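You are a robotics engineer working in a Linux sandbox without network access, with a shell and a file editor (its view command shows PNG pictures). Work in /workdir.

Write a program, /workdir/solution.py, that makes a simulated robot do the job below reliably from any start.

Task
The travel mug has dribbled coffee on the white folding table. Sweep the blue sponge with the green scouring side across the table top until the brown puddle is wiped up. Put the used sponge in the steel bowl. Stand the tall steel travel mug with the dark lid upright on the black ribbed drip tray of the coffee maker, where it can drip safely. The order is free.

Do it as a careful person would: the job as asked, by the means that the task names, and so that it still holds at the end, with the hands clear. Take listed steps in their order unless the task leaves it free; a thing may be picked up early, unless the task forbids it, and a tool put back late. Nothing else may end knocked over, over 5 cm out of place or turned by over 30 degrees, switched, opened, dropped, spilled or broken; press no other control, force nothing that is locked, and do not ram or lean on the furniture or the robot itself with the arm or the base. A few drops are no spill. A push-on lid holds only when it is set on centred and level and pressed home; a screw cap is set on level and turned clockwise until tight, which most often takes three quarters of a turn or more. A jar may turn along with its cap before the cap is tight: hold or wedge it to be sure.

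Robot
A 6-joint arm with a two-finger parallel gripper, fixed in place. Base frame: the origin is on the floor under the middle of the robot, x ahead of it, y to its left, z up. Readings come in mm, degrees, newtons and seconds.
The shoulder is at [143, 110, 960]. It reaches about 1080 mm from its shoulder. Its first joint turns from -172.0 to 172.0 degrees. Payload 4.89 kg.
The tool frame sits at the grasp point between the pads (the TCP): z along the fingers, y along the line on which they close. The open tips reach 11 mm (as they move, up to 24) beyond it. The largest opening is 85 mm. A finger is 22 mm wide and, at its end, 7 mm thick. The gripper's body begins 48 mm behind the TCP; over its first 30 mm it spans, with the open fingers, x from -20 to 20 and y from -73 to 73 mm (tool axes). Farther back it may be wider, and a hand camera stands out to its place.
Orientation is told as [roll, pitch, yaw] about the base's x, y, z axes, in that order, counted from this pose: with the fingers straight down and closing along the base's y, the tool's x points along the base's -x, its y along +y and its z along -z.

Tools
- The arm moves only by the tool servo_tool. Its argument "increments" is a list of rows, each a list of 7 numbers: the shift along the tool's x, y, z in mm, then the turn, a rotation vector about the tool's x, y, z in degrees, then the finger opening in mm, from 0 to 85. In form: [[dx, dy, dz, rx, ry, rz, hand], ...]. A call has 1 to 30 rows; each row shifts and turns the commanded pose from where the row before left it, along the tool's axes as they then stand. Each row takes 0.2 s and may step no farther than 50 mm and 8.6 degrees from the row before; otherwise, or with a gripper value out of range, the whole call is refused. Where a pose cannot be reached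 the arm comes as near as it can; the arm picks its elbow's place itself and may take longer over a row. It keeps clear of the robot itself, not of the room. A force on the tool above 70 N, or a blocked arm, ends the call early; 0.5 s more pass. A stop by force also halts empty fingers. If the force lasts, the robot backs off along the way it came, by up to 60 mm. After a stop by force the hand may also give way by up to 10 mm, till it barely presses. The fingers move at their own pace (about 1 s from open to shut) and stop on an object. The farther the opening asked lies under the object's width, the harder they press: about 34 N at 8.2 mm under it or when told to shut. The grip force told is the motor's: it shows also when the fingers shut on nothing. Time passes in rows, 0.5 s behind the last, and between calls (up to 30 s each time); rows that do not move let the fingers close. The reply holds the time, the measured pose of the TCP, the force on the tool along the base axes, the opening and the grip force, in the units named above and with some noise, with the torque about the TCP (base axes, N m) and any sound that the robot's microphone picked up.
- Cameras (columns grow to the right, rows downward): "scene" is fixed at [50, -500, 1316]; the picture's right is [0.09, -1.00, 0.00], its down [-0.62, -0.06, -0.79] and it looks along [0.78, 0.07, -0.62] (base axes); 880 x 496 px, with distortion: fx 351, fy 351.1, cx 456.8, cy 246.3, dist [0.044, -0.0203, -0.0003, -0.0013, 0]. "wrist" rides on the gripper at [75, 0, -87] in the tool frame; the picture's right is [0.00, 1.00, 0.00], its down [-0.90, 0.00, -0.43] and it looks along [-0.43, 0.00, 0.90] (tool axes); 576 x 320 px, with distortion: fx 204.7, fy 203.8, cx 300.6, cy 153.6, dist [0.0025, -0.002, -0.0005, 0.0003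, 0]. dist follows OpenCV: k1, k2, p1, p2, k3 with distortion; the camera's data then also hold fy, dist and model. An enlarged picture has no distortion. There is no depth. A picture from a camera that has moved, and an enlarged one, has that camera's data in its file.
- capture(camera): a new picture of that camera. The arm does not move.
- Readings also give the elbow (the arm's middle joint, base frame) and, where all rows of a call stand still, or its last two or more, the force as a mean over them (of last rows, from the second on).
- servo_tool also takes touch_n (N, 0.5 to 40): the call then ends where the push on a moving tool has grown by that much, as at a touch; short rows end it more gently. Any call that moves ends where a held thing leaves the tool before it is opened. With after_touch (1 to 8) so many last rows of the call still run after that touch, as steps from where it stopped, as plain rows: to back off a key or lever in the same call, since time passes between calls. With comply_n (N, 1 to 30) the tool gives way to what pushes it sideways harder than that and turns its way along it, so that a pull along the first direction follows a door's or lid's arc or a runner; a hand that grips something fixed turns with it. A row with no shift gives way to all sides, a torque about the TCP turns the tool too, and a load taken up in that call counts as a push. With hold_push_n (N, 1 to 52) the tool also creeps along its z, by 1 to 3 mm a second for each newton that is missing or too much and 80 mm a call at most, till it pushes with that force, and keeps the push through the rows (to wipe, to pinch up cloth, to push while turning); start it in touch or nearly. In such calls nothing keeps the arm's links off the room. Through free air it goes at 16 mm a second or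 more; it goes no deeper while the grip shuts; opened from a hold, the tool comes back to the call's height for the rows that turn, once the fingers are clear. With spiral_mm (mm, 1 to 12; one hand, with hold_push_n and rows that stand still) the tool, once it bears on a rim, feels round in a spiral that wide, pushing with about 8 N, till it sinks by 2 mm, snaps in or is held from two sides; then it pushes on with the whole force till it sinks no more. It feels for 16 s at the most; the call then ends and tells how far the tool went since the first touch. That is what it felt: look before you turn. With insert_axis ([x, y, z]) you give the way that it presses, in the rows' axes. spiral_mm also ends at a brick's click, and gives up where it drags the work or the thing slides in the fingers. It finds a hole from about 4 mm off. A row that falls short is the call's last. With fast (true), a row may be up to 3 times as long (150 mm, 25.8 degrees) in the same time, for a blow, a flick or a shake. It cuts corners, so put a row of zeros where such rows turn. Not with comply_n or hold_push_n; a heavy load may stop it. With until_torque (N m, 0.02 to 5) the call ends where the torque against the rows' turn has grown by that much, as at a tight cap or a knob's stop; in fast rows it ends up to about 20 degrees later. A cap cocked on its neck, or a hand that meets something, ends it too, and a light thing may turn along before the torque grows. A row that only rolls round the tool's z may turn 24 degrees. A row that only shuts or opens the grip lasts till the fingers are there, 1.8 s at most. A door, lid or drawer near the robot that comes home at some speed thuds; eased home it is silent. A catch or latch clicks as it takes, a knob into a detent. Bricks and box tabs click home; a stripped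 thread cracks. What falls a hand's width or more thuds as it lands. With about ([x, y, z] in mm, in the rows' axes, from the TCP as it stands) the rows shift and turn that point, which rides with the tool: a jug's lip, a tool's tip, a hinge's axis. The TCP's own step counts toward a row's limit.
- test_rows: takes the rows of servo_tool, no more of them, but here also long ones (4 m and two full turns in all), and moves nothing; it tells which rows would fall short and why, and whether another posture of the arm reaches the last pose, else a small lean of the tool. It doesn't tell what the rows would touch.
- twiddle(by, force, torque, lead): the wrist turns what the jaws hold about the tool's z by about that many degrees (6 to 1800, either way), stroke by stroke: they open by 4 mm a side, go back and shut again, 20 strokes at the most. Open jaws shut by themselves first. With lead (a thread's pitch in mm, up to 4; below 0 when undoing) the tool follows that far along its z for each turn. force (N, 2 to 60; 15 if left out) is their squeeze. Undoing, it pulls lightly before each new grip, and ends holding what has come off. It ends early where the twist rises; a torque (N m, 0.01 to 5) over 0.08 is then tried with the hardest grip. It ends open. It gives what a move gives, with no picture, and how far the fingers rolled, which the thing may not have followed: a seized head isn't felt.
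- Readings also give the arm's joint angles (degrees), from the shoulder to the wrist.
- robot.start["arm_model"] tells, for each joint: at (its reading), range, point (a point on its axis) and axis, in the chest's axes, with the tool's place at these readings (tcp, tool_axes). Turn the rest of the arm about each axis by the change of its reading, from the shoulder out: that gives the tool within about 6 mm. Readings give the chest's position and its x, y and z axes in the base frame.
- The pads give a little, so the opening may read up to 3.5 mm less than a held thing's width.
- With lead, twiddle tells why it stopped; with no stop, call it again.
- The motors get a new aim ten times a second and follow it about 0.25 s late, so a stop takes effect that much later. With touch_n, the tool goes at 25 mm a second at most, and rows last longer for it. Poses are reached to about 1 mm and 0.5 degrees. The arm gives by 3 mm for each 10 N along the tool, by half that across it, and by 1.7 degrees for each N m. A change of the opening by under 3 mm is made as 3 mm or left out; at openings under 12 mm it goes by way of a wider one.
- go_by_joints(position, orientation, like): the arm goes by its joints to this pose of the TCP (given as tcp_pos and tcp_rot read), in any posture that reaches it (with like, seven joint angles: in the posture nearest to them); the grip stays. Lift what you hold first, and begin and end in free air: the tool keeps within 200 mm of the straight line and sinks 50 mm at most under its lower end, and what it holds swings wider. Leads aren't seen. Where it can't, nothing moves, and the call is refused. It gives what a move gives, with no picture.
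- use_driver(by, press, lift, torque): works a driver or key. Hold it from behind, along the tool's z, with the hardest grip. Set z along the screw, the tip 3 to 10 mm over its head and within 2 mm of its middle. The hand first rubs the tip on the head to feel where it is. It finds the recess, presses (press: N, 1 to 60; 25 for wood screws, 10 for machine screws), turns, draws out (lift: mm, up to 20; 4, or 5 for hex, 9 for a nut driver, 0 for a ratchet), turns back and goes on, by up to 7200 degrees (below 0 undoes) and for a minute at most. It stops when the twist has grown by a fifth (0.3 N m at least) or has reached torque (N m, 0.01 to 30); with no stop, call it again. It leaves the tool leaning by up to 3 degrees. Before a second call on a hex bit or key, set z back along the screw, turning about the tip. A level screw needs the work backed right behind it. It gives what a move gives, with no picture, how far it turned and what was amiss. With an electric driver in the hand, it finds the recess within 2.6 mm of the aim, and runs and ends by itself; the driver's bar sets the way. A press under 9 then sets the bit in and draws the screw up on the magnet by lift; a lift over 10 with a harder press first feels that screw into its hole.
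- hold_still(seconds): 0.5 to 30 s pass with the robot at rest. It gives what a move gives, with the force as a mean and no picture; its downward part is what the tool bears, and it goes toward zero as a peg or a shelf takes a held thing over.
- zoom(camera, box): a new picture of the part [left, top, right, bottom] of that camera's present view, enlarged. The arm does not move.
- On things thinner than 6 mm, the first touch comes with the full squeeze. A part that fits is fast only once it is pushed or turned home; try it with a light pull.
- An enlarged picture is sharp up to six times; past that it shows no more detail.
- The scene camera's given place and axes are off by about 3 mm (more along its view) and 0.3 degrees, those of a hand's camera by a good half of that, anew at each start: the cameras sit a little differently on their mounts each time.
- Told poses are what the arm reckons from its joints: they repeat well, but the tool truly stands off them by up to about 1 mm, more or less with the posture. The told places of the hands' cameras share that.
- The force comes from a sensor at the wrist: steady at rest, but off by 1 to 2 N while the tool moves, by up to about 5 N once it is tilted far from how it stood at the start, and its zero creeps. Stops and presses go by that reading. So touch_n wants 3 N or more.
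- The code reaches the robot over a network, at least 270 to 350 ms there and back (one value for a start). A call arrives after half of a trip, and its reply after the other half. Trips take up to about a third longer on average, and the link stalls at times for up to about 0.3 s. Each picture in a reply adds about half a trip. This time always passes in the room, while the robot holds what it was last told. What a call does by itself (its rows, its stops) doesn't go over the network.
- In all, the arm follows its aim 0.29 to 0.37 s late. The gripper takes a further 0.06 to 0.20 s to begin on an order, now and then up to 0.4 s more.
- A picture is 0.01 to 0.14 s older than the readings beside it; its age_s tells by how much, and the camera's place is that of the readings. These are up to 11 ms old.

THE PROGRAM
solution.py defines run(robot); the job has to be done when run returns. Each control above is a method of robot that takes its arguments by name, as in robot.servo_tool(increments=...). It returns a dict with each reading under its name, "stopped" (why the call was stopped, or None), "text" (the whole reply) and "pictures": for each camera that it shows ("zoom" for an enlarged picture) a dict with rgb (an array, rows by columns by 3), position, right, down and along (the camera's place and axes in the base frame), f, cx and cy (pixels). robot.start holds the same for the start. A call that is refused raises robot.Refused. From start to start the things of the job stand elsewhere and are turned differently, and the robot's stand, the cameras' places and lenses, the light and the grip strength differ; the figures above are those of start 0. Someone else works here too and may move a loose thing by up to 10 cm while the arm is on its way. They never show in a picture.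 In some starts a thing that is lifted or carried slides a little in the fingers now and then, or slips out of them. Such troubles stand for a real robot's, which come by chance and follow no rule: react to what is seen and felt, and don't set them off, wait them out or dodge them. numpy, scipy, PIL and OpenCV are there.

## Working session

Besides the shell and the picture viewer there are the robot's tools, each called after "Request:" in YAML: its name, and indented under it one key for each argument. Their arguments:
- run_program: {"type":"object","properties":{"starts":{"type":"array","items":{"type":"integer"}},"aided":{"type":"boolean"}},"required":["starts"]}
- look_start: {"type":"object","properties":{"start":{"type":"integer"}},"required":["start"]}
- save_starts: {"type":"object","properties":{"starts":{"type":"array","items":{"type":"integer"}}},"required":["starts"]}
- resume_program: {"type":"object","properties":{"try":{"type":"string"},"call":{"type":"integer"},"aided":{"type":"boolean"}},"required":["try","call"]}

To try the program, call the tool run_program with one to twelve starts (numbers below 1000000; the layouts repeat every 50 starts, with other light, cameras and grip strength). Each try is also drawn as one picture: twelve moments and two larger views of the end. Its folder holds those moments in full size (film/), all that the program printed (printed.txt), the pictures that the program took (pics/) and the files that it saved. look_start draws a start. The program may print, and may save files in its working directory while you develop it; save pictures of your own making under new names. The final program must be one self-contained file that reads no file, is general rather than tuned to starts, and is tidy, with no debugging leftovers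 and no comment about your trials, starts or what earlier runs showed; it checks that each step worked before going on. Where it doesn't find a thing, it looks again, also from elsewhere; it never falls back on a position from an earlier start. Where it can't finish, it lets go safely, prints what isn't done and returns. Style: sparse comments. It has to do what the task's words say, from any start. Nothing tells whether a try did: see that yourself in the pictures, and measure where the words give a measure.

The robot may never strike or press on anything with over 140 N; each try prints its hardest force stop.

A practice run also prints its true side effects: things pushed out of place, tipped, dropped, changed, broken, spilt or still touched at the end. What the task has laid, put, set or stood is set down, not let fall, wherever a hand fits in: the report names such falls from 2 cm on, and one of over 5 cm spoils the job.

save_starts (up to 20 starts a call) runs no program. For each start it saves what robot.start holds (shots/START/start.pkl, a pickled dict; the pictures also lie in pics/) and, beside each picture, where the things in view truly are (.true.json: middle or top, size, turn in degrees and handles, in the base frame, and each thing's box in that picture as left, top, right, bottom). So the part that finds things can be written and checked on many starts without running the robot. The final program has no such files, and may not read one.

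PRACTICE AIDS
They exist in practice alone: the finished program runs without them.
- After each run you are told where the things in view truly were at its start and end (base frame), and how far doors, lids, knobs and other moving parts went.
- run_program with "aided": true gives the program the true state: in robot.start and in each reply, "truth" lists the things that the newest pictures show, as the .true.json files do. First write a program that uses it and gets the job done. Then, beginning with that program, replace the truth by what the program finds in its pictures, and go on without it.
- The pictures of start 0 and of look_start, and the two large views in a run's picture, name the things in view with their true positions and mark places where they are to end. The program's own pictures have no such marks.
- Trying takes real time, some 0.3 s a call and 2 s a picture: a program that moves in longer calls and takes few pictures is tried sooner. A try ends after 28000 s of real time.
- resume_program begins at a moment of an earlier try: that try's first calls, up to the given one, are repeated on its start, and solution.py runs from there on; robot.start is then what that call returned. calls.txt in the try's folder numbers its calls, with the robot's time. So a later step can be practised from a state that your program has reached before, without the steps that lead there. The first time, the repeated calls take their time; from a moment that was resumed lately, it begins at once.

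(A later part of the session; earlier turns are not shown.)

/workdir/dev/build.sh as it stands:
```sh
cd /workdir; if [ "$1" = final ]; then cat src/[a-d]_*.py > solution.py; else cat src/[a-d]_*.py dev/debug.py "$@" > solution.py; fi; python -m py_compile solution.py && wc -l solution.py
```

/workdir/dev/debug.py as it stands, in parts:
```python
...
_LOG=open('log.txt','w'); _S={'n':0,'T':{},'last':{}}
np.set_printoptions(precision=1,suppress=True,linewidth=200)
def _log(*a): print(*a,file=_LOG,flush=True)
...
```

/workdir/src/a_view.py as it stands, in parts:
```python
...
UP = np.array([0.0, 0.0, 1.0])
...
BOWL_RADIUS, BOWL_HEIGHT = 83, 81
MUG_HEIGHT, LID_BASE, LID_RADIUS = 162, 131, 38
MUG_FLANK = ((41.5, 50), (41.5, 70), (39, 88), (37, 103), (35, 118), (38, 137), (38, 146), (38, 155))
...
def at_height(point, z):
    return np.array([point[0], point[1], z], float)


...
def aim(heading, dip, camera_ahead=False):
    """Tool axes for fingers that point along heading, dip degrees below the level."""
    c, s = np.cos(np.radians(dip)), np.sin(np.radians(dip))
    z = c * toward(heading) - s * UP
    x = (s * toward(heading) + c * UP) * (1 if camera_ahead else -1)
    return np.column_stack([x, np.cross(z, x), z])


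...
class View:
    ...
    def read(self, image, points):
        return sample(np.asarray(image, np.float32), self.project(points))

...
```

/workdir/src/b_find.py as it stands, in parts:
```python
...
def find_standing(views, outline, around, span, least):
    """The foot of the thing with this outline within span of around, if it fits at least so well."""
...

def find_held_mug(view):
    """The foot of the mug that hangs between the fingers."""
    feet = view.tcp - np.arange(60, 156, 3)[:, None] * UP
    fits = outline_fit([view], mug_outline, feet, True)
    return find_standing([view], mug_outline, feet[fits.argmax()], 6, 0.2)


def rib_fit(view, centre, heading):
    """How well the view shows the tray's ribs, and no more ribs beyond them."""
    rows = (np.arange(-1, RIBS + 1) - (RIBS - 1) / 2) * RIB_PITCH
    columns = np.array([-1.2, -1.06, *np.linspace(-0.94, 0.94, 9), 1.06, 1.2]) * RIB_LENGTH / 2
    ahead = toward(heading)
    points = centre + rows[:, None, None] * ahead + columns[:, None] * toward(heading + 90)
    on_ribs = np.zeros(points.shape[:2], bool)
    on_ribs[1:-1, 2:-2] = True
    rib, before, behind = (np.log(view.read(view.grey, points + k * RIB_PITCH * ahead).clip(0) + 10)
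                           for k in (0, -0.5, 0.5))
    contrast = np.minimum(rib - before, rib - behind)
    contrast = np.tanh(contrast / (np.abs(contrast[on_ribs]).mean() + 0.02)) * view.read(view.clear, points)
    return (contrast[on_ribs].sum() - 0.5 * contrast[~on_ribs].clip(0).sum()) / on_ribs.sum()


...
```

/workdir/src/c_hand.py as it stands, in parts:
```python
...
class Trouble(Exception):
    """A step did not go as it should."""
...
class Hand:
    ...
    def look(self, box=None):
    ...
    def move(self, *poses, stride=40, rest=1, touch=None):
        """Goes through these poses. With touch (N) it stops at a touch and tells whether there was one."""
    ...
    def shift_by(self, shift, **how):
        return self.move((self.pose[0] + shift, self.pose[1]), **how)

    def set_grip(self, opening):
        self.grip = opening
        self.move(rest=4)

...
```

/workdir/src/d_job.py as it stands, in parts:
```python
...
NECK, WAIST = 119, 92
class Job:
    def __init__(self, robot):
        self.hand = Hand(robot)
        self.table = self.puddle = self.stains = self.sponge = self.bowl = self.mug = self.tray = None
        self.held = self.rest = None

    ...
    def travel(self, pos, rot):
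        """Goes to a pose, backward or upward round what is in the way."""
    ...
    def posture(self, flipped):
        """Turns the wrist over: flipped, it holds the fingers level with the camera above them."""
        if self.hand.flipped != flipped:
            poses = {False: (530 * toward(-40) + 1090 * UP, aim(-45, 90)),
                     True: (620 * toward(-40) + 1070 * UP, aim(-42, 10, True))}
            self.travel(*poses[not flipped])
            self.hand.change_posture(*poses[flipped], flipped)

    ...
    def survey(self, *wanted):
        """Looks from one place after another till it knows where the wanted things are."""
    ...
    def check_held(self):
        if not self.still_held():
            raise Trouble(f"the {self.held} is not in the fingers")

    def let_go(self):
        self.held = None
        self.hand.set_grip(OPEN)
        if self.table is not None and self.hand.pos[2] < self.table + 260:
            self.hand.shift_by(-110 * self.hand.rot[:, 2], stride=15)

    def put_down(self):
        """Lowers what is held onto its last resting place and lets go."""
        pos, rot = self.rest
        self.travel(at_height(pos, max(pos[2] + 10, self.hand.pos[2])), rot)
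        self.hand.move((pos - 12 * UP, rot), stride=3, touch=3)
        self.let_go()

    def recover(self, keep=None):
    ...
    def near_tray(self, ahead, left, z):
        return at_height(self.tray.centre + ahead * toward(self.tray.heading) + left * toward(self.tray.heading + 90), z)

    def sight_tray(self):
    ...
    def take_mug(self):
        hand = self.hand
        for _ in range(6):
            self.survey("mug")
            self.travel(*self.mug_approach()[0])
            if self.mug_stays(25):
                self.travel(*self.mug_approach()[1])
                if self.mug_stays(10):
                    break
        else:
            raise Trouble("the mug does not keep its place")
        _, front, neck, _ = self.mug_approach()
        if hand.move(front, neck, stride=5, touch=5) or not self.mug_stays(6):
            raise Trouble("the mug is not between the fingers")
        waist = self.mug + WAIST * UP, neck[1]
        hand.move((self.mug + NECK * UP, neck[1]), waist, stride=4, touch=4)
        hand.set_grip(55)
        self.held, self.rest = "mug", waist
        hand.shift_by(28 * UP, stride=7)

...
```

View /workdir/runs/013_start60/film.png

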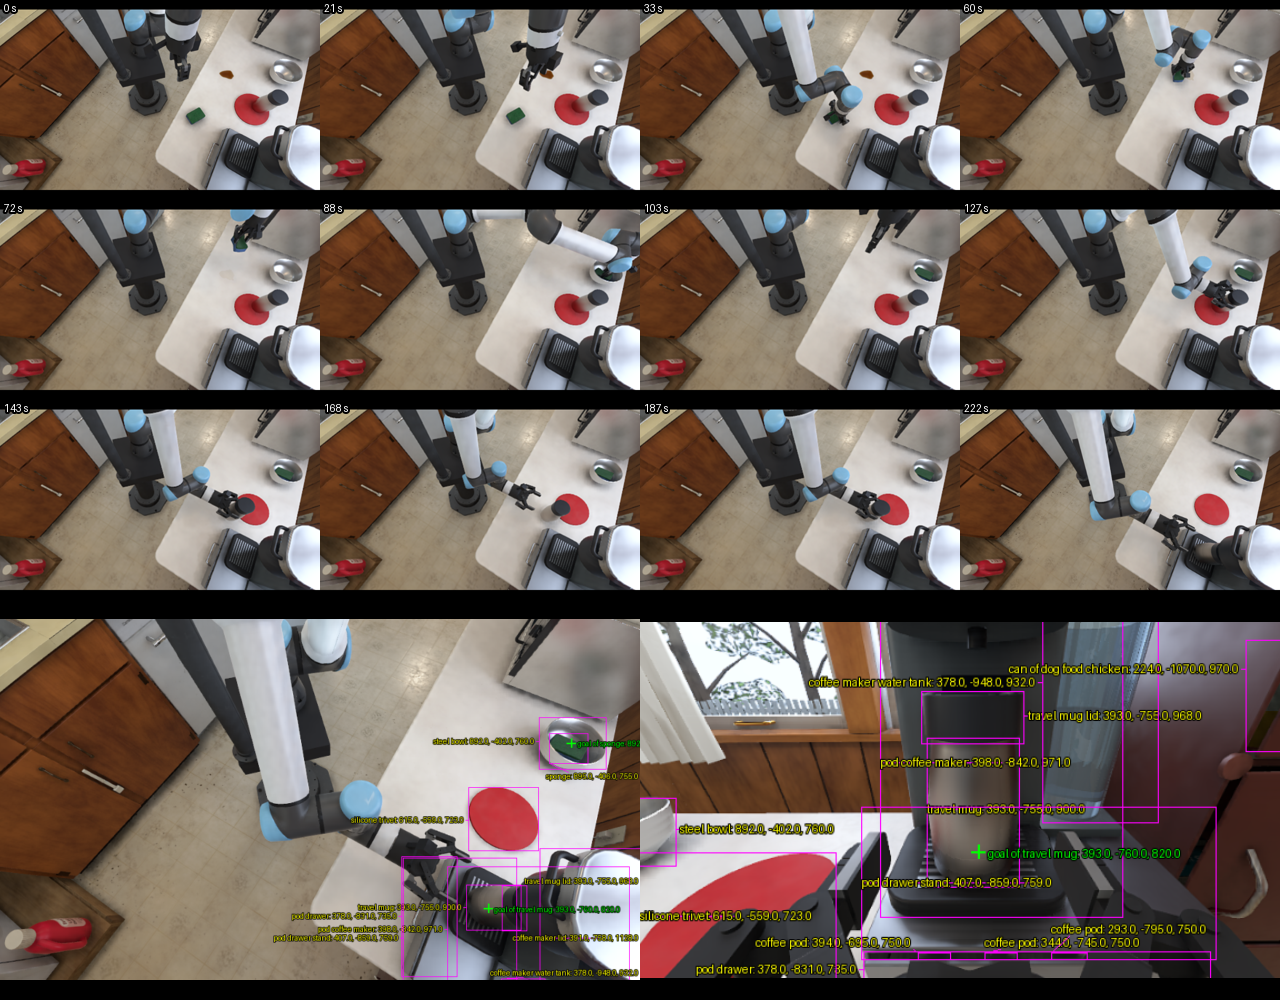

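```bash
cd /workdir; cat > dev/brief.sh <<'E'
# brief.sh dir [awk-start-pattern]
awk -v p="${2:-.}" '$0~p{f=1} f' $1/log.txt | grep -v "mug lid" | sed 's/ err \[[^]]*\]//; s/ q \[[^]]*\]//; s/  */ /g; s/array//g' | cut -c1-${3:-170}
E
sh dev/brief.sh runs/013_start63 | awk '/sight_tray/{exit} 1'; grep -h "find_standing\|find_tray\|find_stains\|find_sponge" runs/013_start59/log.txt runs/013_start62/log.txt | sed 's/  */ /g; s/array//g' | cut -c1-130
```

```text
 ## sponge [ 247. -575. 736.] rel [ 313.4 -588.5 399.5] 
 ## steel bowl [ 873. -316. 760.] rel [-312.6 -329.5 375.5] 0
 ## travel mug [ 622. -523. 806.] rel [ -61.6 -536.5 329.5] 0
 move survey/travel 1 [ 523.2 -169.8 1089.9] F [0.4 0.1 0.2] gap 85.1 0.0 t 2.5 
 look 0 survey [0.43, -0.02, 0.19] 85.1
 move survey/travel 1 [ 420. -353.4 1090.1] F [0.4 0. 0.1] gap 85.1 0.0 t 7.4 
 look 1 survey [0.48, -0.09, -0.05] 85.1
 move survey/travel 1 [ 274.3 -476. 1089.7] F [ 0.3 -0.4 0.1] gap 85.1 0.1 t 11.8 
 look 2 survey [0.46, -0.34, 0.22] 85.1
 camera_shift [-2.2 -0.2 3.6] [0.51] 0.2 s
 find_puddle None [] 0.0 s
 move survey/travel 1 [ 368. -408.3 1089.8] F [-1. 0.2 0. ] gap 85.1 0.0 t 16.2 
 look 3 survey [-0.31, -0.22, -0.05] 85.1
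 camera_shift [-0.1 0. 0. ] [0.53] 0.2 s
 find_puddle ('pts', 1994, ([ 540.7, -258.4, 720.4])) [] 0.1 s
 find_sponge [([ 247.5, -574.5, 718.9]), 134.89, [90, 60, 32]] [0.89, 0.89, 0.77] 0.4 s
 find_standing bowl_outline [ 875.2 -314.8 718.9] [0.54, 0.27, 0.19, 0.2] 1.9 s
 find_standing mug_outline [ 623.5 -523.9 725.7] [0.59, 0.2, 0.18, 0.17] 2.2 s
 look 4 surveyZ [-0.23, -0.26, -0.12] 85.1
 find_tray None [0.17] 0.7 s
 look 5 surveyZ [-0.17, -0.25, -0.13] 85.1
 find_tray None [0.18] 0.7 s
 look 6 surveyZ [-0.21, -0.31, -0.12] 85.1
 find_tray None [-0.14] 0.6 s
 move survey/travel 1 [ 485.9 -258.7 1090.2] F [ 0.4 -1.2 -0.3] gap 85.1 0.1 t 33.3 
 look 7 survey [0.57, -1.2, 0.04] 85.1
 look 8 surveyZ [0.54, -1.21, 0.03] 85.1
 find_tray None [-0.1] 0.6 s
 look 9 surveyZ [0.58, -1.17, -0.06] 85.1
 find_tray None [0.37] 0.7 s
 look 10 surveyZ [0.6, -1.1, -0.03] 85.1
 find_tray None [-0.05] 0.6 s
 move survey/travel 1 [ 96.1 -543.2 1087.9] F [ 0.5 0.1 -0.3] gap 85.1 0.0 t 47.2 
 look 11 survey [0.54, -0.17, -0.25] 85.1
 look 12 surveyZ [0.55, -0.17, -0.26] 85.1
 find_tray [([ 361.2, -728.5, 818.6]), -45.14] [0.74] 0.7 s
 roomiest sponge_grasp 44.4 z [ 0. -0. -100.] x 135
 move take_sponge/travel 1 [ 247. -574.4 821.7] F [-0.2 0.2 0.7] gap 85.1 0.1 t 55.0 
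 look 13 take_sponge [-0.09, 0.21, 0.45] 85.1
 find_sponge [([ 247.3, -574.6, 718.9]), 134.74, [90, 60, 32]] [0.93, 0.93, 0.75] 0.2 s
 roomiest sponge_grasp 44.4 z [ 0. -0. -100.] x 135
 move take_sponge/travel 1 [ 248.2 -574.8 822. ] F [-0.3 -0.5 -0.3] gap 76.4 0.1 t 59.0 
 move wipe/take_sponge 1 [ 247.2 -575. 751.3] F [-0.2 0. 0.3] gap 76.4 0.1 t 63.2 
 move take_sponge/set_grip 0 [ 247.7 -575.1 753.9] err F [-0.2 0.4 4.1] gap 43.7 7.7 t 65.6 
 ## sponge [ 246. -575. 799.] rel [ 0.9 -0.8 22.3] 
 move wipe/take_sponge 1 [ 247.4 -575. 821.3] F [ 0. 0.2 -1. ] gap 43.2 5.9 t 67.8 
 roomiest inspect 137.1 z [ 0. 0. -100.] x 75
 ## sponge [ 522. -330. 915.] rel [ 0.4 -0. 23.2] 
 move inspect/travel 1 [ 522.1 -330.4 938.2] F [-0.2 -0.1 -0.2] gap 43.2 5.6 t 71.9 
 look 14 inspect [-0.18, -0.21, -0.3] 43.2
 find_standing bowl_outline None [0.18, 0.2, 0.07, 0.06] 0.3 s
 look 15 inspectZ [-0.16, -0.27, -0.28] 43.2
 find_stains ('pts', 9237, ([ 544.1, -257.6, 720.4])) [] 0.0 s
 roomiest sweep 123.4 z [ 0. 0. -100.] x 75
 ## sponge [ 469. -256. 763.] rel [ 0.1 0.1 22.7] 
 move sweep/travel 1 [ 468.9 -255.9 785.7] F [-0.1 -0.4 -0.1] gap 43.2 5.6 t 78.9 
 ## sponge [ 469. -256. 737.] rel [ 0.3 0.1 19.9] 
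 move wipe/sweep 1 [ 468.8 -256.1 756.9] F [0. 0.1 1.8] gap 43.7 6.7 t 82.4 TOUCH 
 ## sponge [ 610. -270. 736.] rel [ 0.8 -1.3 16.7] 
 ## sponge [ 475. -243. 736.] rel [ 0.2 1.6 16.9] 
 move wipe/sweep 15 [ 473.2 -242.8 752.9] F [ 2.7 -0.2 4.8] gap 43.7 7.5 t 92.3 
 ## sponge [ 472. -242. 778.] rel [ 0.2 0.3 22.5] 
 move sweep/shift_by 1 [ 471.6 -242.2 800.5] F [ 0. 0. -0.7] gap 43.2 5.5 t 94.1 
 roomiest inspect 137.1 z [ 0. 0. -100.] x 75
 ## sponge [ 520. -332. 917.] rel [-0.2 -0.1 22.7] 
 move inspect/travel 1 [ 520.1 -332. 939.7] F [ 0. 0.3 -0.7] gap 43.2 5.5 t 96.9 
 look 16 inspect [-0.06, 0.09, -0.71] 43.2
 find_standing bowl_outline None [0.28, 0.17, 0.08, 0.07] 0.3 s
 look 17 inspectZ [-0.06, 0.15, -0.77] 43.2
 find_stains [] [] 0.0 s
 roomiest bowl_approach 222.7 z [ 6. -7. -100.] x -50
 ## sponge [ 816. -245. 887.] rel [ 1.4 0.8 22.4] 
 move stow_sponge/travel 1 [ 814.2 -242. 909.5] F [-0.2 0. -0.5] gap 43.2 5.6 t 109.6 
 look 18 bowl_stays [-0.3, -0.17, -0.34] 43.2
 find_standing bowl_outline [ 874.4 -317.1 721.7] [0.38, 0.19, 0.17, 0.15] 0.3 s
 roomiest bowl_approach 220.6 z [ 6. -7. -100.] x -50
 ## sponge [ 872. -316. 850.] rel [ 1.6 0.4 22.3] 
 move stow_sponge/travel 1 [ 870.1 -313. 872.1] F [ 0. 0.2 -0.1] gap 43.2 5.3 t 114.3 
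 look 19 bowl_stays [0.01, 0.27, -0.27] 43.2
 find_standing bowl_outline [ 873.8 -316.2 720.4] [0.48, 0.16, 0.13, 0.14] 0.4 s
 roomiest bowl_approach 220.7 z [ 6. -7. -100.] x -50
 ## sponge [ 877. -319. 769.] rel [ 1.2 -0.1 22.8] 
 move run/stow_sponge 2 [ 875. -316.6 791.6] F [-0.1 0.3 0.4] gap 43.2 5.7 t 119.3 
 ## sponge [ 877. -321. 749.] rel [ 0.9 1.1 19. ] 
 move run/stow_sponge 1 [ 876.3 -318.3 767.8] F [-0.2 0.1 1.9] gap 43.2 7.0 t 122.4 TOUCH 
 ## sponge [ 877. -321. 755.] rel [ 1.6 1.2 12.5] 
 move stow_sponge/set_grip 0 [ 876.2 -318.3 767.3] err F [-0.2 -0.1 0.1] gap 84.9 0.2 t 124.7 
 move run/stow_sponge 2 [ 812. -245.1 911.3] F [ 0.2 -0.4 -0.4] gap 84.9 0.0 t 128.1 
 look 20 stow_sponge [0.37, -0.39, -0.31] 84.9
 find_standing bowl_outline [ 876. -319.8 720.6] [0.4, 0.18, 0.18, 0.15] 0.3 s
 move posture/travel 1 [ 406.1 -340.1 1089.9] F [ 0.1 0.1 -0.3] gap 84.9 0.0 t 136.3 
 find_sponge [([ 340.9, -338. , 720.6]), 146.05, [90, 60, 32]] [0.89, 0.89, 0.56] 0.2 s
 find_standing bowl_outline [ 729.5 -215.8 717. ] [0.54, 0.24, 0.17, 0.18] 1.7 s
 find_standing mug_outline [ 587.1 -559.3 725.6] [0.56, 0.22, 0.17, 0.14] 2.3 s
 find_tray [([ 322.8, -764. , 819. ]), -46.26] [0.48] 0.7 s
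 find_sponge [([ 342.7, -338.9, 720.6]), 145.54, [90, 60, 32]] [0.92, 0.92, 0.73] 0.2 s
 find_standing bowl_outline [ 726.9 -216. 721.3] [0.37, 0.16, 0.15, 0.15] 0.3 s
 find_stains ('pts', 8688, ([ 506.6, -292.5, 722.1])) [] 0.0 s
 find_standing bowl_outline [ 727.2 -216.3 720.8] [0.39, 0.17, 0.16, 0.16] 0.4 s
 find_stains [] [] 0.0 s
 find_standing bowl_outline [ 728.1 -216.8 723.4] [0.42, 0.13, 0.18, 0.18] 0.4 s
 find_standing bowl_outline [ 728.2 -217.1 722.5] [0.47, 0.11, 0.15, 0.13] 0.4 s
 find_standing bowl_outline [ 728.9 -217.5 723.3] [0.48, 0.13, 0.11, 0.1] 0.3 s
 find_tray [([ 325.7, -761.5, 820.7]), -45.06] [0.74] 0.6 s
 find_standing mug_outline [ 588.3 -558.4 728.2] [0.5, 0.14, 0.11, 0.18] 0.5 s
 find_standing mug_outline [ 588.5 -559.1 727.7] [0.5, 0.25, 0.13, 0.16] 0.5 s
 find_standing mug_outline [ 587.6 -559. 727.6] [0.52, 0.19, 0.16, 0.14] 0.4 s
 find_standing mug_outline [ 588. -559.8 755.3] [0.38] 0.1 s
 find_standing mug_outline [ 386.1 -561.7 755.7] [0.43] 0.1 s
 find_standing mug_outline [ 385.3 -560.7 842.9] [0.34, 0.34] 0.2 s
 find_standing mug_outline [ 328.1 -758.3 822.1] [0.32, 0.2] 0.2 s
 find_sponge [([ 359.2, -564. , 720. ]), 120.18, [90, 60, 32]] [0.89, 0.89, 0.73] 0.2 s
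 find_standing bowl_outline [ 866. -347.6 720.1] [0.52, 0.25, 0.19, 0.15] 1.7 s
 find_standing mug_outline [ 692. -523.7 725.8] [0.58, 0.24, 0.16, 0.14] 2.2 s
 find_tray [([ 429.5, -724.1, 819.8]), -45.48] [0.73] 0.7 s
 find_sponge [([ 360.9, -566.5, 720. ]), 119.98, [90, 60, 32]] [0.93, 0.93, 0.73] 0.2 s
 find_standing bowl_outline [ 870.4 -348.9 719.5] [0.46, 0.2, 0.16, 0.12] 0.3 s
 find_stains ('pts', 8730, ([ 614.2, -256.9, 721.5])) [] 0.0 s
 find_standing bowl_outline [ 870.8 -349.2 718.9] [0.45, 0.21, 0.15, 0.1] 0.4 s
 find_stains [] [] 0.0 s
 find_standing bowl_outline [ 869.2 -348.8 722.8] [0.39, 0.14, 0.1, 0.11] 0.4 s
 find_standing bowl_outline [ 869.8 -350.2 721.5] [0.49, 0.1, 0.15, 0.12] 0.4 s
 find_standing bowl_outline [ 872.5 -353.6 721.2] [0.44, 0.18, 0.16, 0.13] 0.3 s
 find_tray [([ 430.9, -726. , 820.6]), -45.31] [0.74] 0.6 s
 find_standing mug_outline [ 693.4 -524.4 727.5] [0.5, 0.12, 0.11, 0.14] 0.4 s
 find_standing mug_outline [ 693.2 -524.9 727.2] [0.51, 0.18, 0.21, 0.16] 0.5 s
 find_standing mug_outline [ 692.4 -524.3 726.9] [0.53, 0.17, 0.18, 0.14] 0.6 s
 find_standing mug_outline [ 692.9 -526.2 754.4] [0.4] 0.1 s
 find_standing mug_outline [ 494. -525.1 753.7] [0.42] 0.1 s
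 find_standing mug_outline [ 492. -526.7 842.3] [0.37] 0.1 s
 find_standing mug_outline [ 430.3 -722.6 822.2] [0.33, 0.19] 0.2 s
```

```bash
cd /workdir; python - <<'E'
def sub(f,a,b):
    s=open(f).read(); assert s.count(a)==1,(f,a,s.count(a)); open(f,'w').write(s.replace(a,b))
A,B,C,D=('src/a_view.py','src/b_find.py','src/c_hand.py','src/d_job.py')
s=open(B).read(); a=s.index('def find_held_mug'); b=s.index('def rib_fit'); open(B,'w').write(s[:a]+s[b:])
sub(A,'''MUG_HEIGHT, LID_BASE, LID_RADIUS = 162, 131, 38''','''MUG_HEIGHT, LID_BASE, LID_RADIUS, MUG_TAPER = 162, 131, 38, 0.29''')
sub(D,'self.held = self.rest = None','self.held = self.rest = self.first_gap = None')
sub(D,'''        """Lowers what is held onto its last resting place and lets go."""
        pos, rot = self.rest
        self.travel(at_height(pos, max(pos[2] + 10, self.hand.pos[2])), rot)
        self.hand.move((pos - 12 * UP, rot), stride=3, touch=3)
        self.let_go()
''','''        """Lowers what is held onto its place of rest, or else straight down, and lets go."""
        hand = self.hand
        if self.rest:
            self.travel(at_height(self.rest[0], hand.pos[2]), self.rest[1])
        hand.shift_by((self.table + (WAIST - 10 if self.held == "mug" else 26) - hand.pos[2]) * UP, stride=3, touch=3)
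        if self.held == "mug":
            self.mug = at_height(hand.pos, self.table)
        self.let_go()
''')
s=open(D).read()
a=s.index('        waist = self.mug + WAIST * UP, neck[1]'); b=s.index('        self.let_go()\n        self.mug = find_standing([hand.look()], mug_outline, foot, 20')
s=s[:a]+'''        hand.move(*[(self.mug + z * UP, neck[1]) for z in (NECK, WAIST)], stride=4, touch=4)
        height = hand.pos[2] - self.mug[2]
        hand.set_grip(55)
        self.held, self.rest, self.gripped = "mug", None, (height, hand.gap)
        hand.shift_by(28 * UP, stride=7)

    def mug_hang(self, leeway):
        """How far the mug's foot hangs under the tool. The fingers close on its taper as it slides."""
        self.check_held()
        height, gap = self.gripped
        hang = height + abs(gap - self.hand.gap) / MUG_TAPER
        if hang > WAIST + leeway:
            raise Trouble("the mug has slid in the fingers")
        return hang

    def stand_mug(self):
        hand = self.hand
        self.survey("table")
        self.posture(True)
        self.sight_tray()
        self.take_mug()
        level, top = aim(self.tray.heading, 0, True), self.tray.centre[2]
        beside = self.near_tray(-100, 185, hand.pos[2])
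        self.mug_hang(9)
        self.travel(beside, level)
        hang = self.mug_hang(9)
        self.rest = beside, level
        hand.move((at_height(beside, top + hang + 18), level), stride=20)
        hand.move((self.near_tray(-85, 100, top + self.mug_hang(20) + 18), level), stride=20)
        before = self.near_tray(-85, 100, top + self.mug_hang(30) + 18)
        over = self.near_tray(-3, 0, before[2])
        if hand.move((before, level), (over, level), stride=5, touch=6):
            hand.move((before, level), stride=10)
            raise Trouble("the mug met something on the way in")
        if not hand.move((at_height(over, top + WAIST - 12), level), stride=2, touch=4):
            hand.move((over, level), (before, level), stride=10)
            raise Trouble("the mug did not come to rest on the tray")
        foot = at_height(hand.pos, top)
'''+s[b:]
s=s.replace('self.first_gap','self.gripped')
open(D,'w').write(s)
sub('dev/debug.py',"np.set_printoptions(","import warnings; warnings.simplefilter('ignore')\nnp.set_printoptions(")
E
sh dev/build.sh
```

```text
959 solution.py
```

Request:
run_program:
  starts: [22,52,57,68,77,78]
  aided: true

```text
start 22: the program ran to its end; ended at 156 s after 87 calls; force stops 0; side effects: none; picture: runs/014_start22/film.png
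truly, at the start (base frame, mm): sponge middle [330.0, -595.0, 736.0]; steel bowl middle [839.0, -456.0, 760.0], turned 138.0 degrees; travel mug middle [658.0, -559.0, 806.0], turned 135.0 degrees; coffee maker drip tray top [393.0, -760.0, 820.0], turned -135.0 degrees
truly, at the end (base frame, mm): sponge middle [842.0, -458.0, 756.0]; steel bowl middle [839.0, -456.0, 760.0], turned 138.0 degrees; travel mug middle [394.0, -762.0, 900.0], turned 134.0 degrees; coffee maker drip tray top [393.0, -760.0, 820.0], turned -135.0 degrees; travel mug lid middle [394.0, -762.0, 968.0], turned 134.0 degrees; coffee pod middle [344.0, -745.0, 750.0], turned 172.0 degrees; coffee pod middle [394.0, -695.0, 750.0], turned 135.0 degrees; coffee pod middle [293.0, -795.0, 750.0], turned -151.0 degrees; pod coffee maker middle [398.0, -842.0, 971.0], turned -135.0 degrees; coffee maker lid middle [391.0, -758.0, 1128.0], turned to -0.0 degrees (shut 0.0, open 80.0); pod drawer middle [378.0, -831.0, 735.0], slid to 0.0 (shut 0.0, open 240.0); coffee pod middle [243.0, -846.0, 750.0], turned -114.0 degrees; pod drawer stand middle [407.0, -859.0, 759.0], turned -135.0 degrees; coffee maker water tank middle [378.0, -948.0, 932.0], turned -135.0 degrees; silicone trivet middle [615.0, -559.0, 723.0], turned 135.0 degrees; can of dog food chicken middle [224.0, -1070.0, 970.0], turned -113.0 degrees
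truly, parts that move: microwave time dial turns from 0 (shut) to 270 (open) degrees: 0 at the start, 0 to 0 on the way, 0 at the end; coffee maker lid turns from 0 (shut) to 80 (open) degrees: -0 at the start, -0 to -0 on the way, -0 at the end; pod drawer slides from 0 (shut) to 240 (open) mm: 0 at the start, 0 to 0 on the way, 0 at the end; microwave start key slides from 0 (shut) to 2 (open) mm: -0 at the start, -0 to -0 on the way, -0 at the end; microwave stop key slides from 0 (shut) to 2 (open) mm: -0 at the start, -0 to -0 on the way, -0 at the end
Done.

start 52: the program ran to its end; ended at 363 s after 230 calls; force stops 0; side effects: none; picture: runs/014_start52/film.png
truly, at the start (base frame, mm): sponge middle [207.0, -473.0, 736.0]; steel bowl middle [679.0, -133.0, 760.0], turned -93.0 degrees; travel mug middle [622.0, -523.0, 806.0], turned 135.0 degrees; coffee maker drip tray top [357.0, -724.0, 820.0], turned -135.0 degrees; microwave time dial middle [863.0, -1.0, 892.0], turned to 0.0 degrees (shut 0.0, open 270.0); microwave start key middle [848.0, -23.0, 812.0], slid to -0.0 (shut 0.0, open 2.0)
truly, at the end (base frame, mm): sponge middle [680.0, -134.0, 756.0]; steel bowl middle [679.0, -133.0, 760.0], turned -93.0 degrees; travel mug middle [438.0, -541.0, 803.0], turned 144.0 degrees; coffee maker drip tray top [357.0, -724.0, 820.0], turned -135.0 degrees; travel mug lid middle [433.0, -541.0, 871.0], turned 144.0 degrees; coffee pod middle [358.0, -660.0, 750.0], turned 135.0 degrees; silicone trivet middle [580.0, -523.0, 723.0], turned 135.0 degrees; coffee pod middle [308.0, -710.0, 750.0], turned 172.0 degrees; coffee pod middle [258.0, -760.0, 750.0], turned -151.0 degrees; pod drawer middle [343.0,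 -795.0, 735.0], slid to 0.0 (shut 0.0, open 240.0); pod coffee maker middle [363.0, -807.0, 971.0], turned -135.0 degrees; pod drawer stand middle [371.0, -824.0, 759.0], turned -135.0 degrees; coffee maker lid middle [356.0, -723.0, 1128.0], turned to -0.0 degrees (shut 0.0, open 80.0); coffee pod middle [208.0, -810.0, 750.0], turned -114.0 degrees; small cup key middle [462.0, -762.0, 1146.0], slid to -0.0 (shut 0.0, open 2.0); medium cup key middle [428.0, -795.0, 1146.0], slid to -0.0 (shut 0.0, open 2.0)
truly, parts that move: microwave time dial turns from 0 (shut) to 270 (open) degrees: 0 at the start, 0 to 0 on the way, 0 at the end; microwave start key slides from 0 (shut) to 2 (open) mm: -0 at the start, -0 to -0 on the way, -0 at the end; coffee maker lid turns from 0 (shut) to 80 (open) degrees: -0 at the start, -0 to -0 on the way, -0 at the end; small cup key slides from 0 (shut) to 2 (open) mm: -0 at the start, -0 to -0 on the way, -0 at the end; medium cup key slides from 0 (shut) to 2 (open) mm: -0 at the start, -0 to -0 on the way, -0 at the end; coffee maker power key slides from 0 (shut) to 2 (open) mm: -0 at the start, -0 to -0 on the way, -0 at the end; pod drawer slides from 0 (shut) to 240 (open) mm: 0 at the start, 0 to 0 on the way, 0 at the end; microwave stop key slides from 0 (shut) to 2 (open) mm: -0 at the start, -0 to -0 on the way, -0 at the end
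Trouble: the mug has slid in the fingers
Trouble: the mug does not keep its place
Trouble: a pose is out of reach
Trouble: a pose is out of reach
Trouble: a pose is out of reach
Trouble: a pose is out of reach
Trouble: a pose is out of reach
Trouble: a pose is out of reach
Not done: the mug is not on the drip tray

start 57: the program ran to its end; ended at 635 s after 544 calls; force stops 0; side effects: travel mug tipped; travel mug was dropped, not set down; picture: runs/014_start57/film.png
truly, at the start (base frame, mm): sponge middle [301.0, -520.0, 736.0]; steel bowl middle [781.0, -429.0, 760.0], turned -49.0 degrees; travel mug middle [693.0, -594.0, 806.0], turned 135.0 degrees; coffee maker drip tray top [428.0, -795.0, 820.0], turned -135.0 degrees; coffee maker lid middle [426.0, -793.0, 1128.0], turned to -0.0 degrees (shut 0.0, open 80.0)
truly, at the end (base frame, mm): sponge middle [783.0, -432.0, 755.0]; steel bowl middle [781.0, -429.0, 760.0], turned -49.0 degrees; travel mug middle [581.0, -717.0, 761.0], turned 38.0 degrees; coffee maker drip tray top [428.0, -795.0, 820.0], turned -135.0 degrees; coffee maker lid middle [426.0, -793.0, 1128.0], turned to -0.0 degrees (shut 0.0, open 80.0); small cup key middle [532.0, -832.0, 1146.0], slid to -0.0 (shut 0.0, open 2.0)
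truly, parts that move: coffee maker lid turns from 0 (shut) to 80 (open) degrees: -0 at the start, -0 to -0 on the way, -0 at the end; small cup key slides from 0 (shut) to 2 (open) mm: -0 at the start, -0 to -0 on the way, -0 at the end; pod drawer slides from 0 (shut) to 240 (open) mm: 0 at the start, 0 to 0 on the way, 0 at the end; microwave start key slides from 0 (shut) to 2 (open) mm: -0 at the start, -0 to -0 on the way, -0 at the end; microwave time dial turns from 0 (shut) to 270 (open) degrees: 0 at the start, 0 to 0 on the way, 0 at the end; microwave stop key slides from 0 (shut) to 2 (open) mm: -0 at the start, -0 to -0 on the way, -0 at the end; medium cup key slides from 0 (shut) to 2 (open) mm: -0 at the start, -0 to -0 on the way, -0 at the end; large cup key slides from 0 (shut) to 2 (open) mm: -0 at the start, -0 to -0 on the way, -0 at the end
Trouble: stopped in row 5: the held thing left the tool; the commanded pose is now the measured one
Trouble: not found: mug
Trouble: not found: mug
Trouble: not found: mug
Trouble: not found: mug
Trouble: not found: mug
Trouble: not found: mug
Trouble: not found: mug
Not done: the mug is not on the drip tray

start 68: the program ran to its end; ended at 156 s after 86 calls; force stops 0; side effects: none; picture: runs/014_start68/film.png
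truly, at the start (base frame, mm): sponge middle [269.0, -634.0, 736.0]; steel bowl middle [764.0, -439.0, 760.0], turned 88.0 degrees; travel mug middle [622.0, -594.0, 806.0], turned 135.0 degrees; coffee maker drip tray top [357.0, -795.0, 820.0], turned -135.0 degrees; coffee maker lid middle [356.0, -793.0, 1128.0], turned to -0.0 degrees (shut 0.0, open 80.0)
truly, at the end (base frame, mm): sponge middle [765.0, -442.0, 754.0]; steel bowl middle [764.0, -439.0, 760.0], turned 88.0 degrees; travel mug middle [361.0, -797.0, 900.0], turned 135.0 degrees; coffee maker drip tray top [357.0, -795.0, 820.0], turned -135.0 degrees; travel mug lid middle [361.0, -797.0, 968.0], turned 135.0 degrees; coffee pod middle [308.0, -781.0, 750.0], turned 172.0 degrees; coffee pod middle [358.0, -730.0, 750.0], turned 135.0 degrees; coffee pod middle [258.0, -831.0, 750.0], turned -151.0 degrees; pod coffee maker middle [363.0, -878.0, 971.0], turned -135.0 degrees; coffee maker lid middle [356.0, -793.0, 1128.0], turned to -0.0 degrees (shut 0.0, open 80.0); pod drawer middle [343.0, -866.0, 735.0], slid to 0.0 (shut 0.0, open 240.0); coffee pod middle [208.0, -881.0, 750.0], turned -114.0 degrees; pod drawer stand middle [371.0, -894.0, 759.0], turned -135.0 degrees; coffee maker water tank middle [343.0, -984.0, 932.0], turned -135.0 degrees; silicone trivet middle [580.0, -594.0, 723.0], turned 135.0 degrees; can of dog food chicken middle [189.0, -1106.0, 970.0], turned -113.0 degrees
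truly, parts that move: coffee maker lid turns from 0 (shut) to 80 (open) degrees: -0 at the start, -0 to -0 on the way, -0 at the end; microwave time dial turns from 0 (shut) to 270 (open) degrees: 0 at the start, 0 to 0 on the way, 0 at the end; microwave start key slides from 0 (shut) to 2 (open) mm: -0 at the start, -0 to -0 on the way, -0 at the end; pod drawer slides from 0 (shut) to 240 (open) mm: 0 at the start, 0 to 0 on the way, 0 at the end; microwave stop key slides from 0 (shut) to 2 (open) mm: -0 at the start, -0 to -0 on the way, -0 at the end
Done.

start 77: the program ran to its end; ended at 159 s after 86 calls; force stops 0; side effects: none; picture: runs/014_start77/film.png
truly, at the start (base frame, mm): sponge middle [368.0, -612.0, 736.0]; steel bowl middle [948.0, -371.0, 760.0], turned -117.0 degrees; travel mug middle [693.0, -594.0, 806.0], turned 135.0 degrees; coffee maker drip tray top [428.0, -795.0, 820.0], turned -135.0 degrees; microwave time dial middle [933.0, -72.0, 892.0], turned to 0.0 degrees (shut 0.0, open 270.0)
truly, at the end (base frame, mm): sponge middle [957.0, -382.0, 755.0]; steel bowl middle [949.0, -372.0, 760.0], turned -117.0 degrees; travel mug middle [440.0, -806.0, 900.0], turned 132.0 degrees; coffee maker drip tray top [428.0, -795.0, 820.0], turned -135.0 degrees; travel mug lid middle [440.0, -806.0, 968.0], turned 132.0 degrees; coffee pod middle [379.0, -781.0, 750.0], turned 172.0 degrees; coffee pod middle [429.0, -730.0, 750.0], turned 135.0 degrees; coffee pod middle [329.0, -831.0, 750.0], turned -151.0 degrees; pod coffee maker middle [433.0, -878.0, 971.0], turned -135.0 degrees; coffee maker lid middle [426.0, -793.0, 1128.0], turned to -0.0 degrees (shut 0.0, open 80.0); pod drawer middle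 [413.0, -866.0, 735.0], slid to 0.0 (shut 0.0, open 240.0); coffee pod middle [279.0, -881.0, 750.0], turned -114.0 degrees; pod drawer stand middle [442.0, -894.0, 759.0], turned -135.0 degrees; coffee maker water tank middle [414.0, -984.0, 932.0], turned -135.0 degrees; small cup key middle [532.0, -832.0, 1146.0], slid to -0.0 (shut 0.0, open 2.0); silicone trivet middle [651.0, -594.0, 723.0], turned 135.0 degrees
truly, parts that move: microwave time dial turns from 0 (shut) to 270 (open) degrees: 0 at the start, 0 to 0 on the way, 0 at the end; coffee maker lid turns from 0 (shut) to 80 (open) degrees: -0 at the start, -0 to -0 on the way, -0 at the end; small cup key slides from 0 (shut) to 2 (open) mm: -0 at the start, -0 to -0 on the way, -0 at the end; pod drawer slides from 0 (shut) to 240 (open) mm: 0 at the start, 0 to 0 on the way, 0 at the end; microwave start key slides from 0 (shut) to 2 (open) mm: -0 at the start, -0 to -0 on the way, -0 at the end; microwave stop key slides from 0 (shut) to 2 (open) mm: -0 at the start, -0 to -0 on the way, -0 at the end
Done.

start 78: the program ran to its end; ended at 165 s after 87 calls; force stops 0; side effects: none; picture: runs/014_start78/film.png
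truly, at the start (base frame, mm): sponge middle [339.0, -486.0, 736.0]; steel bowl middle [788.0, -376.0, 760.0], turned 138.0 degrees; travel mug middle [693.0, -523.0, 806.0], turned 135.0 degrees; coffee maker drip tray top [428.0, -724.0, 820.0], turned -135.0 degrees; travel mug lid middle [693.0, -523.0, 874.0], turned 135.0 degrees; coffee maker lid middle [426.0, -723.0, 1128.0], turned to -0.0 degrees (shut 0.0, open 80.0)
truly, at the end (base frame, mm): sponge middle [791.0, -380.0, 755.0]; steel bowl middle [788.0, -376.0, 760.0], turned 138.0 degrees; travel mug middle [428.0, -721.0, 900.0], turned 135.0 degrees; coffee maker drip tray top [428.0, -724.0, 820.0], turned -135.0 degrees; travel mug lid middle [428.0, -721.0, 968.0], turned 135.0 degrees; coffee pod middle [379.0, -710.0, 750.0], turned 172.0 degrees; coffee pod middle [429.0, -660.0, 750.0], turned 135.0 degrees; coffee pod middle [329.0, -760.0, 750.0], turned -151.0 degrees; pod coffee maker middle [433.0, -807.0, 971.0], turned -135.0 degrees; coffee maker lid middle [426.0, -723.0, 1128.0], turned to -0.0 degrees (shut 0.0, open 80.0); pod drawer middle [413.0, -795.0, 735.0], slid to 0.0 (shut 0.0, open 240.0); coffee pod middle [279.0, -810.0, 750.0], turned -114.0 degrees; pod drawer stand middle [442.0, -824.0, 759.0], turned -135.0 degrees; coffee maker water tank middle [414.0, -913.0, 932.0], turned -135.0 degrees; medium cup key middle [499.0, -795.0, 1146.0], slid to -0.0 (shut 0.0, open 2.0); small cup key middle [532.0, -762.0, 1146.0], slid to -0.0 (shut 0.0, open 2.0)
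truly, parts that move: coffee maker lid turns from 0 (shut) to 80 (open) degrees: -0 at the start, -0 to -0 on the way, -0 at the end; small cup key slides from 0 (shut) to 2 (open) mm: -0 at the start, -0 to -0 on the way, -0 at the end; medium cup key slides from 0 (shut) to 2 (open) mm: -0 at the start, -0 to -0 on the way, -0 at the end; large cup key slides from 0 (shut) to 2 (open) mm: -0 at the start, -0 to -0 on the way, -0 at the end; coffee maker power key slides from 0 (shut) to 2 (open) mm: -0 at the start, -0 to -0 on the way, -0 at the end; pod drawer slides from 0 (shut) to 240 (open) mm: 0 at the start, 0 to 0 on the way, 0 at the end; microwave start key slides from 0 (shut) to 2 (open) mm: -0 at the start, -0 to -0 on the way, -0 at the end
Done.
```

```bash
cd /workdir; for s in 52 57 77; do echo == $s; sh dev/brief.sh runs/014_start$s "move stand_mug/take_mug" 150 | grep -v roomiest | head -$([ $s = 52 ] && echo 48 || echo 26); done
```

```text
== 52
 move stand_mug/take_mug 2 [ 623. -523.1 846.4] F [-7.8 1.1 3.3] gap 84.8 0.0 t 158.9 
 look 24 mug_stays [-7.85, 1.37, 3.06] 84.8
 find_standing mug_outline [ 622.6 -523.7 727.3] [0.52, 0.15, 0.09, 0.15] 0.4 s
 move stand_mug/take_mug 2 [ 622.3 -523.6 819. ] F [-7.9 1.1 3.8] gap 84.8 0.1 t 164.1 
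 move take_mug/set_grip 0 [ 622.3 -523.5 819. ] err F [-7.8 1.4 3.9] gap 78.4 21.2 t 166.3 
 ## travel mug [ 622. -524. 834.] rel [-13.1 0.8 -0.3] 0
 move take_mug/shift_by 1 [ 622.7 -523.6 847.1] F [-7.4 0.9 0.8] gap 78.4 21.2 t 168.5 
 ## travel mug [ 439. -540. 807.] rel [-38.6 -3. 20.8] 6
 move stand_mug/travel 1 [ 422.1 -527.4 845.6] F [-7.5 0.6 3.3] gap 72.4 20.7 t 172.3 
>>> Trouble: the mug has slid in the fingers
 move run/recover 0 [ 422.3 -527.3 845.5] err F [-7.6 1.3 3.6] gap 72.4 21.2 t 173.8 
 ## travel mug [ 439. -541. 804.] rel [-38.1 -2.8 20.5] 6
 move put_down/shift_by 1 [ 422.4 -528.4 842. ] F [-7.1 0. 3.6] gap 72.4 20.8 t 175.5 TOUCH 
 move let_go/set_grip 0 [ 422. -527.7 841.9] err F [-7.4 0.8 3.5] gap 85.2 0.0 t 177.7 
 move let_go/shift_by 1 [ 344.9 -450.1 841.8] F [-7.6 1. 3.4] gap 85.2 0.0 t 180.6 
 move sight_tray/travel 1 [ 296.9 -566.4 949.5] F [-6.4 0.9 3.2] gap 85.2 0.1 t 183.2 
 look 25 sight_trayZ [-6.38, 0.77, 3.07] 85.2
 find_tray [([ 362. , -727.2, 819.1]), -45.1] [0.74] 0.7 s
 move take_mug/travel 1 [ 317.2 -422.4 948.5] F [-6.8 -0.1 2.4] gap 85.2 0.1 t 188.3 
 look 26 mug_stays [-6.99, 0.09, 2.34] 85.2
 find_standing mug_outline [ 434.6 -540.9 723.8] [0.42, 0.14, 0.08, 0.05] 0.4 s
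 move take_mug/travel 1 [ 378.2 -484.2 842.7] F [-8.2 1.8 3.6] gap 85.2 0.0 t 193.0 
 look 27 mug_stays [-8.07, 1.78, 3.5] 85.2
 find_standing mug_outline None [0.26, 0.17, 0.15, 0.12] 0.5 s
 move survey/travel 1 [ 523.3 -171. 1090.8] F [-7.9 -0.9 1.6] gap 85.2 0.2 t 199.3 
 look 28 survey [-7.78, -1.05, 1.39] 85.2
 find_standing mug_outline None [0.27, 0.28, 0.2, 0.2] 0.9 s
 move survey/travel 1 [ 421.4 -353.2 1090.6] F [-7.7 0.4 2.7] gap 85.2 0.0 t 205.1 
 look 29 survey [-7.52, 0.57, 2.54] 85.2
 find_standing mug_outline None [0.29, 0.19, 0.13, 0.2] 1.4 s
 move survey/travel 1 [ 274.5 -476.1 1089.6] F [-5.7 0.8 3.2] gap 85.2 0.1 t 211.0 
 look 30 survey [-5.76, 0.83, 3.0] 85.2
 find_standing mug_outline [ 435.6 -541.8 723.6] [0.38, 0.19, 0.13, 0.18] 2.6 s
 move take_mug/travel 1 [ 329.8 -435.6 952.8] F [-7.2 0. 2.7] gap 85.2 0.0 t 218.1 
 look 31 mug_stays [-7.16, 0.16, 2.61] 85.2
 find_standing mug_outline [ 434.5 -540.9 724.1] [0.44, 0.14, 0.11, 0.07] 0.5 s
 move take_mug/travel 1 [ 377.8 -484.8 843.8] F [-7.5 0.8 3.7] gap 85.2 0.0 t 223.0 
 look 32 mug_stays [-7.7, 1.0, 3.49] 85.2
 find_standing mug_outline None [0.27, 0.16, 0.14, 0.13] 0.3 s
 move survey/travel 1 [ 524.1 -169.6 1090. ] F [-6.9 -1. 0.9] gap 85.2 0.0 t 229.0 
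 look 33 survey [-7.06, -1.06, 0.97] 85.2
 find_standing mug_outline None [0.25, 0.27, 0.2, 0.21] 0.9 s
 move survey/travel 1 [ 422.1 -354.3 1089.4] F [-7.9 0.3 2.7] gap 85.2 0.0 t 234.6 
 look 34 survey [-7.77, 0.34, 2.64] 85.2
 find_standing mug_outline None [0.27, 0.19, 0.13, 0.18] 1.8 s
 move survey/travel 1 [ 274.3 -476.5 1089.4] F [-5.3 0.7 2.7] gap 85.2 0.1 t 240.9 
 look 35 survey [-5.39, 0.81, 2.62] 85.2
 find_standing mug_outline [ 434.6 -540.9 724. ] [0.36, 0.19, 0.13, 0.16] 1.7 s
== 57
 move stand_mug/take_mug 2 [ 693.4 -594. 845.5] F [0.3 4.8 1.3] gap 85.1 0.0 t 134.8 
 look 15 mug_stays [0.35, 4.97, 1.23] 85.1
 find_standing mug_outline [ 693.5 -594.1 726.7] [0.52, 0.18, 0.17, 0.14] 0.4 s
 move stand_mug/take_mug 2 [ 693.2 -594.1 819. ] F [0.5 4.7 1.7] gap 85.1 0.0 t 139.8 
 move take_mug/set_grip 0 [ 693.2 -594.1 819. ] err F [0.5 4.7 1.6] gap 78.1 31.9 t 142.1 
 ## travel mug [ 693. -594. 833.] rel [-13.4 0.2 -0. ] 0
 move take_mug/shift_by 1 [ 693.1 -593.8 846.4] F [ 0.5 4.5 -1.2] gap 78.1 32.1 t 144.3 
 ## travel mug [ 488. -594. 833.] rel [-13.2 -0.2 -0.7] 0
 move stand_mug/travel 1 [ 488.3 -594.6 846.2] F [ 0.8 4.8 -1.3] gap 78.1 31.6 t 148.1 
 ## travel mug [ 488. -594. 918.] rel [-13. -0.3 -0.3] 0
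 move run/stand_mug 1 [ 488. -594.4 931. ] F [ 0.5 4.4 -1.8] gap 78.1 31.4 t 150.4 
 ## travel mug [ 587. -712. 762.] rel [-169.5 -60.4 139.9] 92
 move run/stand_mug 1 [ 444.4 -656. 930.7] F [0.4 4.4 1.1] gap 55.2 0.0 t 152.2 TROUBLE stopped in row 5: the held thing left the tool; the commanded 
>>> Trouble: stopped in row 5: the held thing left the tool; the commanded pose is now the measured one
 ## travel mug [ 581. -717. 761.] rel [-170.6 -52.6 139.1] 91
 move run/recover 0 [ 444.4 -656. 930.8] err F [0.4 4.8 1.4] gap 55.2 0.1 t 153.7 
 move let_go/set_grip 0 [ 444.4 -656. 930.8] err F [0.3 4.6 1.3] gap 84.8 0.0 t 156.1 
 move let_go/shift_by 1 [ 366.5 -579.1 930.6] F [0.6 4.3 1.1] gap 85.1 0.0 t 158.9 
 move sight_tray/travel 1 [ 364.9 -634.8 951.1] F [0.4 4. 0.3] gap 84.8 0.0 t 161.3 
 look 16 sight_trayZ [0.7, 4.08, 0.21] 84.8
 find_tray [([ 429.2, -795.8, 821.4]), -44.75] [0.74] 0.5 s
 move survey/travel 1 [ 522.6 -169.8 1091.1] F [0.8 1.5 0.9] gap 85.1 0.0 t 167.8 
 look 17 survey [0.87, 1.57, 0.84] 84.8
 find_standing mug_outline None [0.3, 0.25, 0.19, 0.18] 0.9 s
 move survey/travel 1 [ 421.7 -353.6 1089.9] F [0.8 4.2 1.1] gap 85.1 0.1 t 173.4 
 look 18 survey [0.94, 4.0, 0.88] 85.1
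== 77
 move stand_mug/take_mug 2 [ 693.7 -593.3 847. ] F [-1. -1.4 0.3] gap 84.8 0.0 t 125.9 
 look 15 mug_stays [-0.99, -1.34, 0.19] 84.8
 find_standing mug_outline [ 693.4 -594.1 727.4] [0.52, 0.17, 0.18, 0.16] 0.4 s
 move stand_mug/take_mug 2 [ 693.8 -594. 818.8] F [-0.7 -1.5 0.6] gap 84.8 0.0 t 131.0 
 move take_mug/set_grip 0 [ 693.7 -593.9 818.7] err F [-0.9 -1.1 0.7] gap 78.5 24.6 t 133.2 
 ## travel mug [ 693. -594. 834.] rel [-12.7 0.8 -0. ] 0
 move take_mug/shift_by 1 [ 693.6 -593.4 846.7] F [-0.7 -1.5 -2.4] gap 78.5 25.0 t 135.4 
 ## travel mug [ 490. -597. 834.] rel [-12.4 1. -0.1] 0
 move stand_mug/travel 1 [ 490.8 -596.3 846.4] F [-0.3 -1.5 -2.4] gap 78.5 24.3 t 139.2 
 ## travel mug [ 490. -596. 917.] rel [-12.2 0.1 -0.5] 0
 move run/stand_mug 1 [ 490.5 -596.2 929.2] F [-0.3 -1.6 -3.1] gap 78.5 24.4 t 141.3 
 ## travel mug [ 441. -668. 913.] rel [-16.6 1. 0.9] 6
 move run/stand_mug 1 [ 441.1 -666.6 929.6] F [-0.3 -1. -2.1] gap 77.9 25.0 t 143.6 
 ## travel mug [ 431. -797. 913.] rel [-18.7 0.5 1.6] 10
 move run/stand_mug 2 [ 430.3 -795.4 931.7] F [-0.4 -0.9 -2.1] gap 77.2 24.8 t 150.2 
 ## travel mug [ 431. -797. 906.] rel [-18.1 0.4 1. ] 10
 move run/stand_mug 1 [ 430.7 -795.9 924.1] F [-0.5 -2.1 0.1] gap 77.2 24.6 t 152.4 TOUCH 
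 ## travel mug [ 440. -806. 900.] rel [-24. 0.5 13.8] 0
 move let_go/set_grip 0 [ 430.7 -795.8 924. ] err F [-0.9 -1.5 0.6] gap 85.1 0.2 t 154.4 
 move let_go/shift_by 1 [ 352.8 -718.2 924.4] F [-0.9 -1.8 0.5] gap 85.1 0.1 t 157.2 
 look 16 stand_mug [-0.37, -1.81, 0.43] 85.1
 find_standing mug_outline [ 440.3 -803.8 822.9] [0.28, 0.11] 0.1 s
>>> Done.
```

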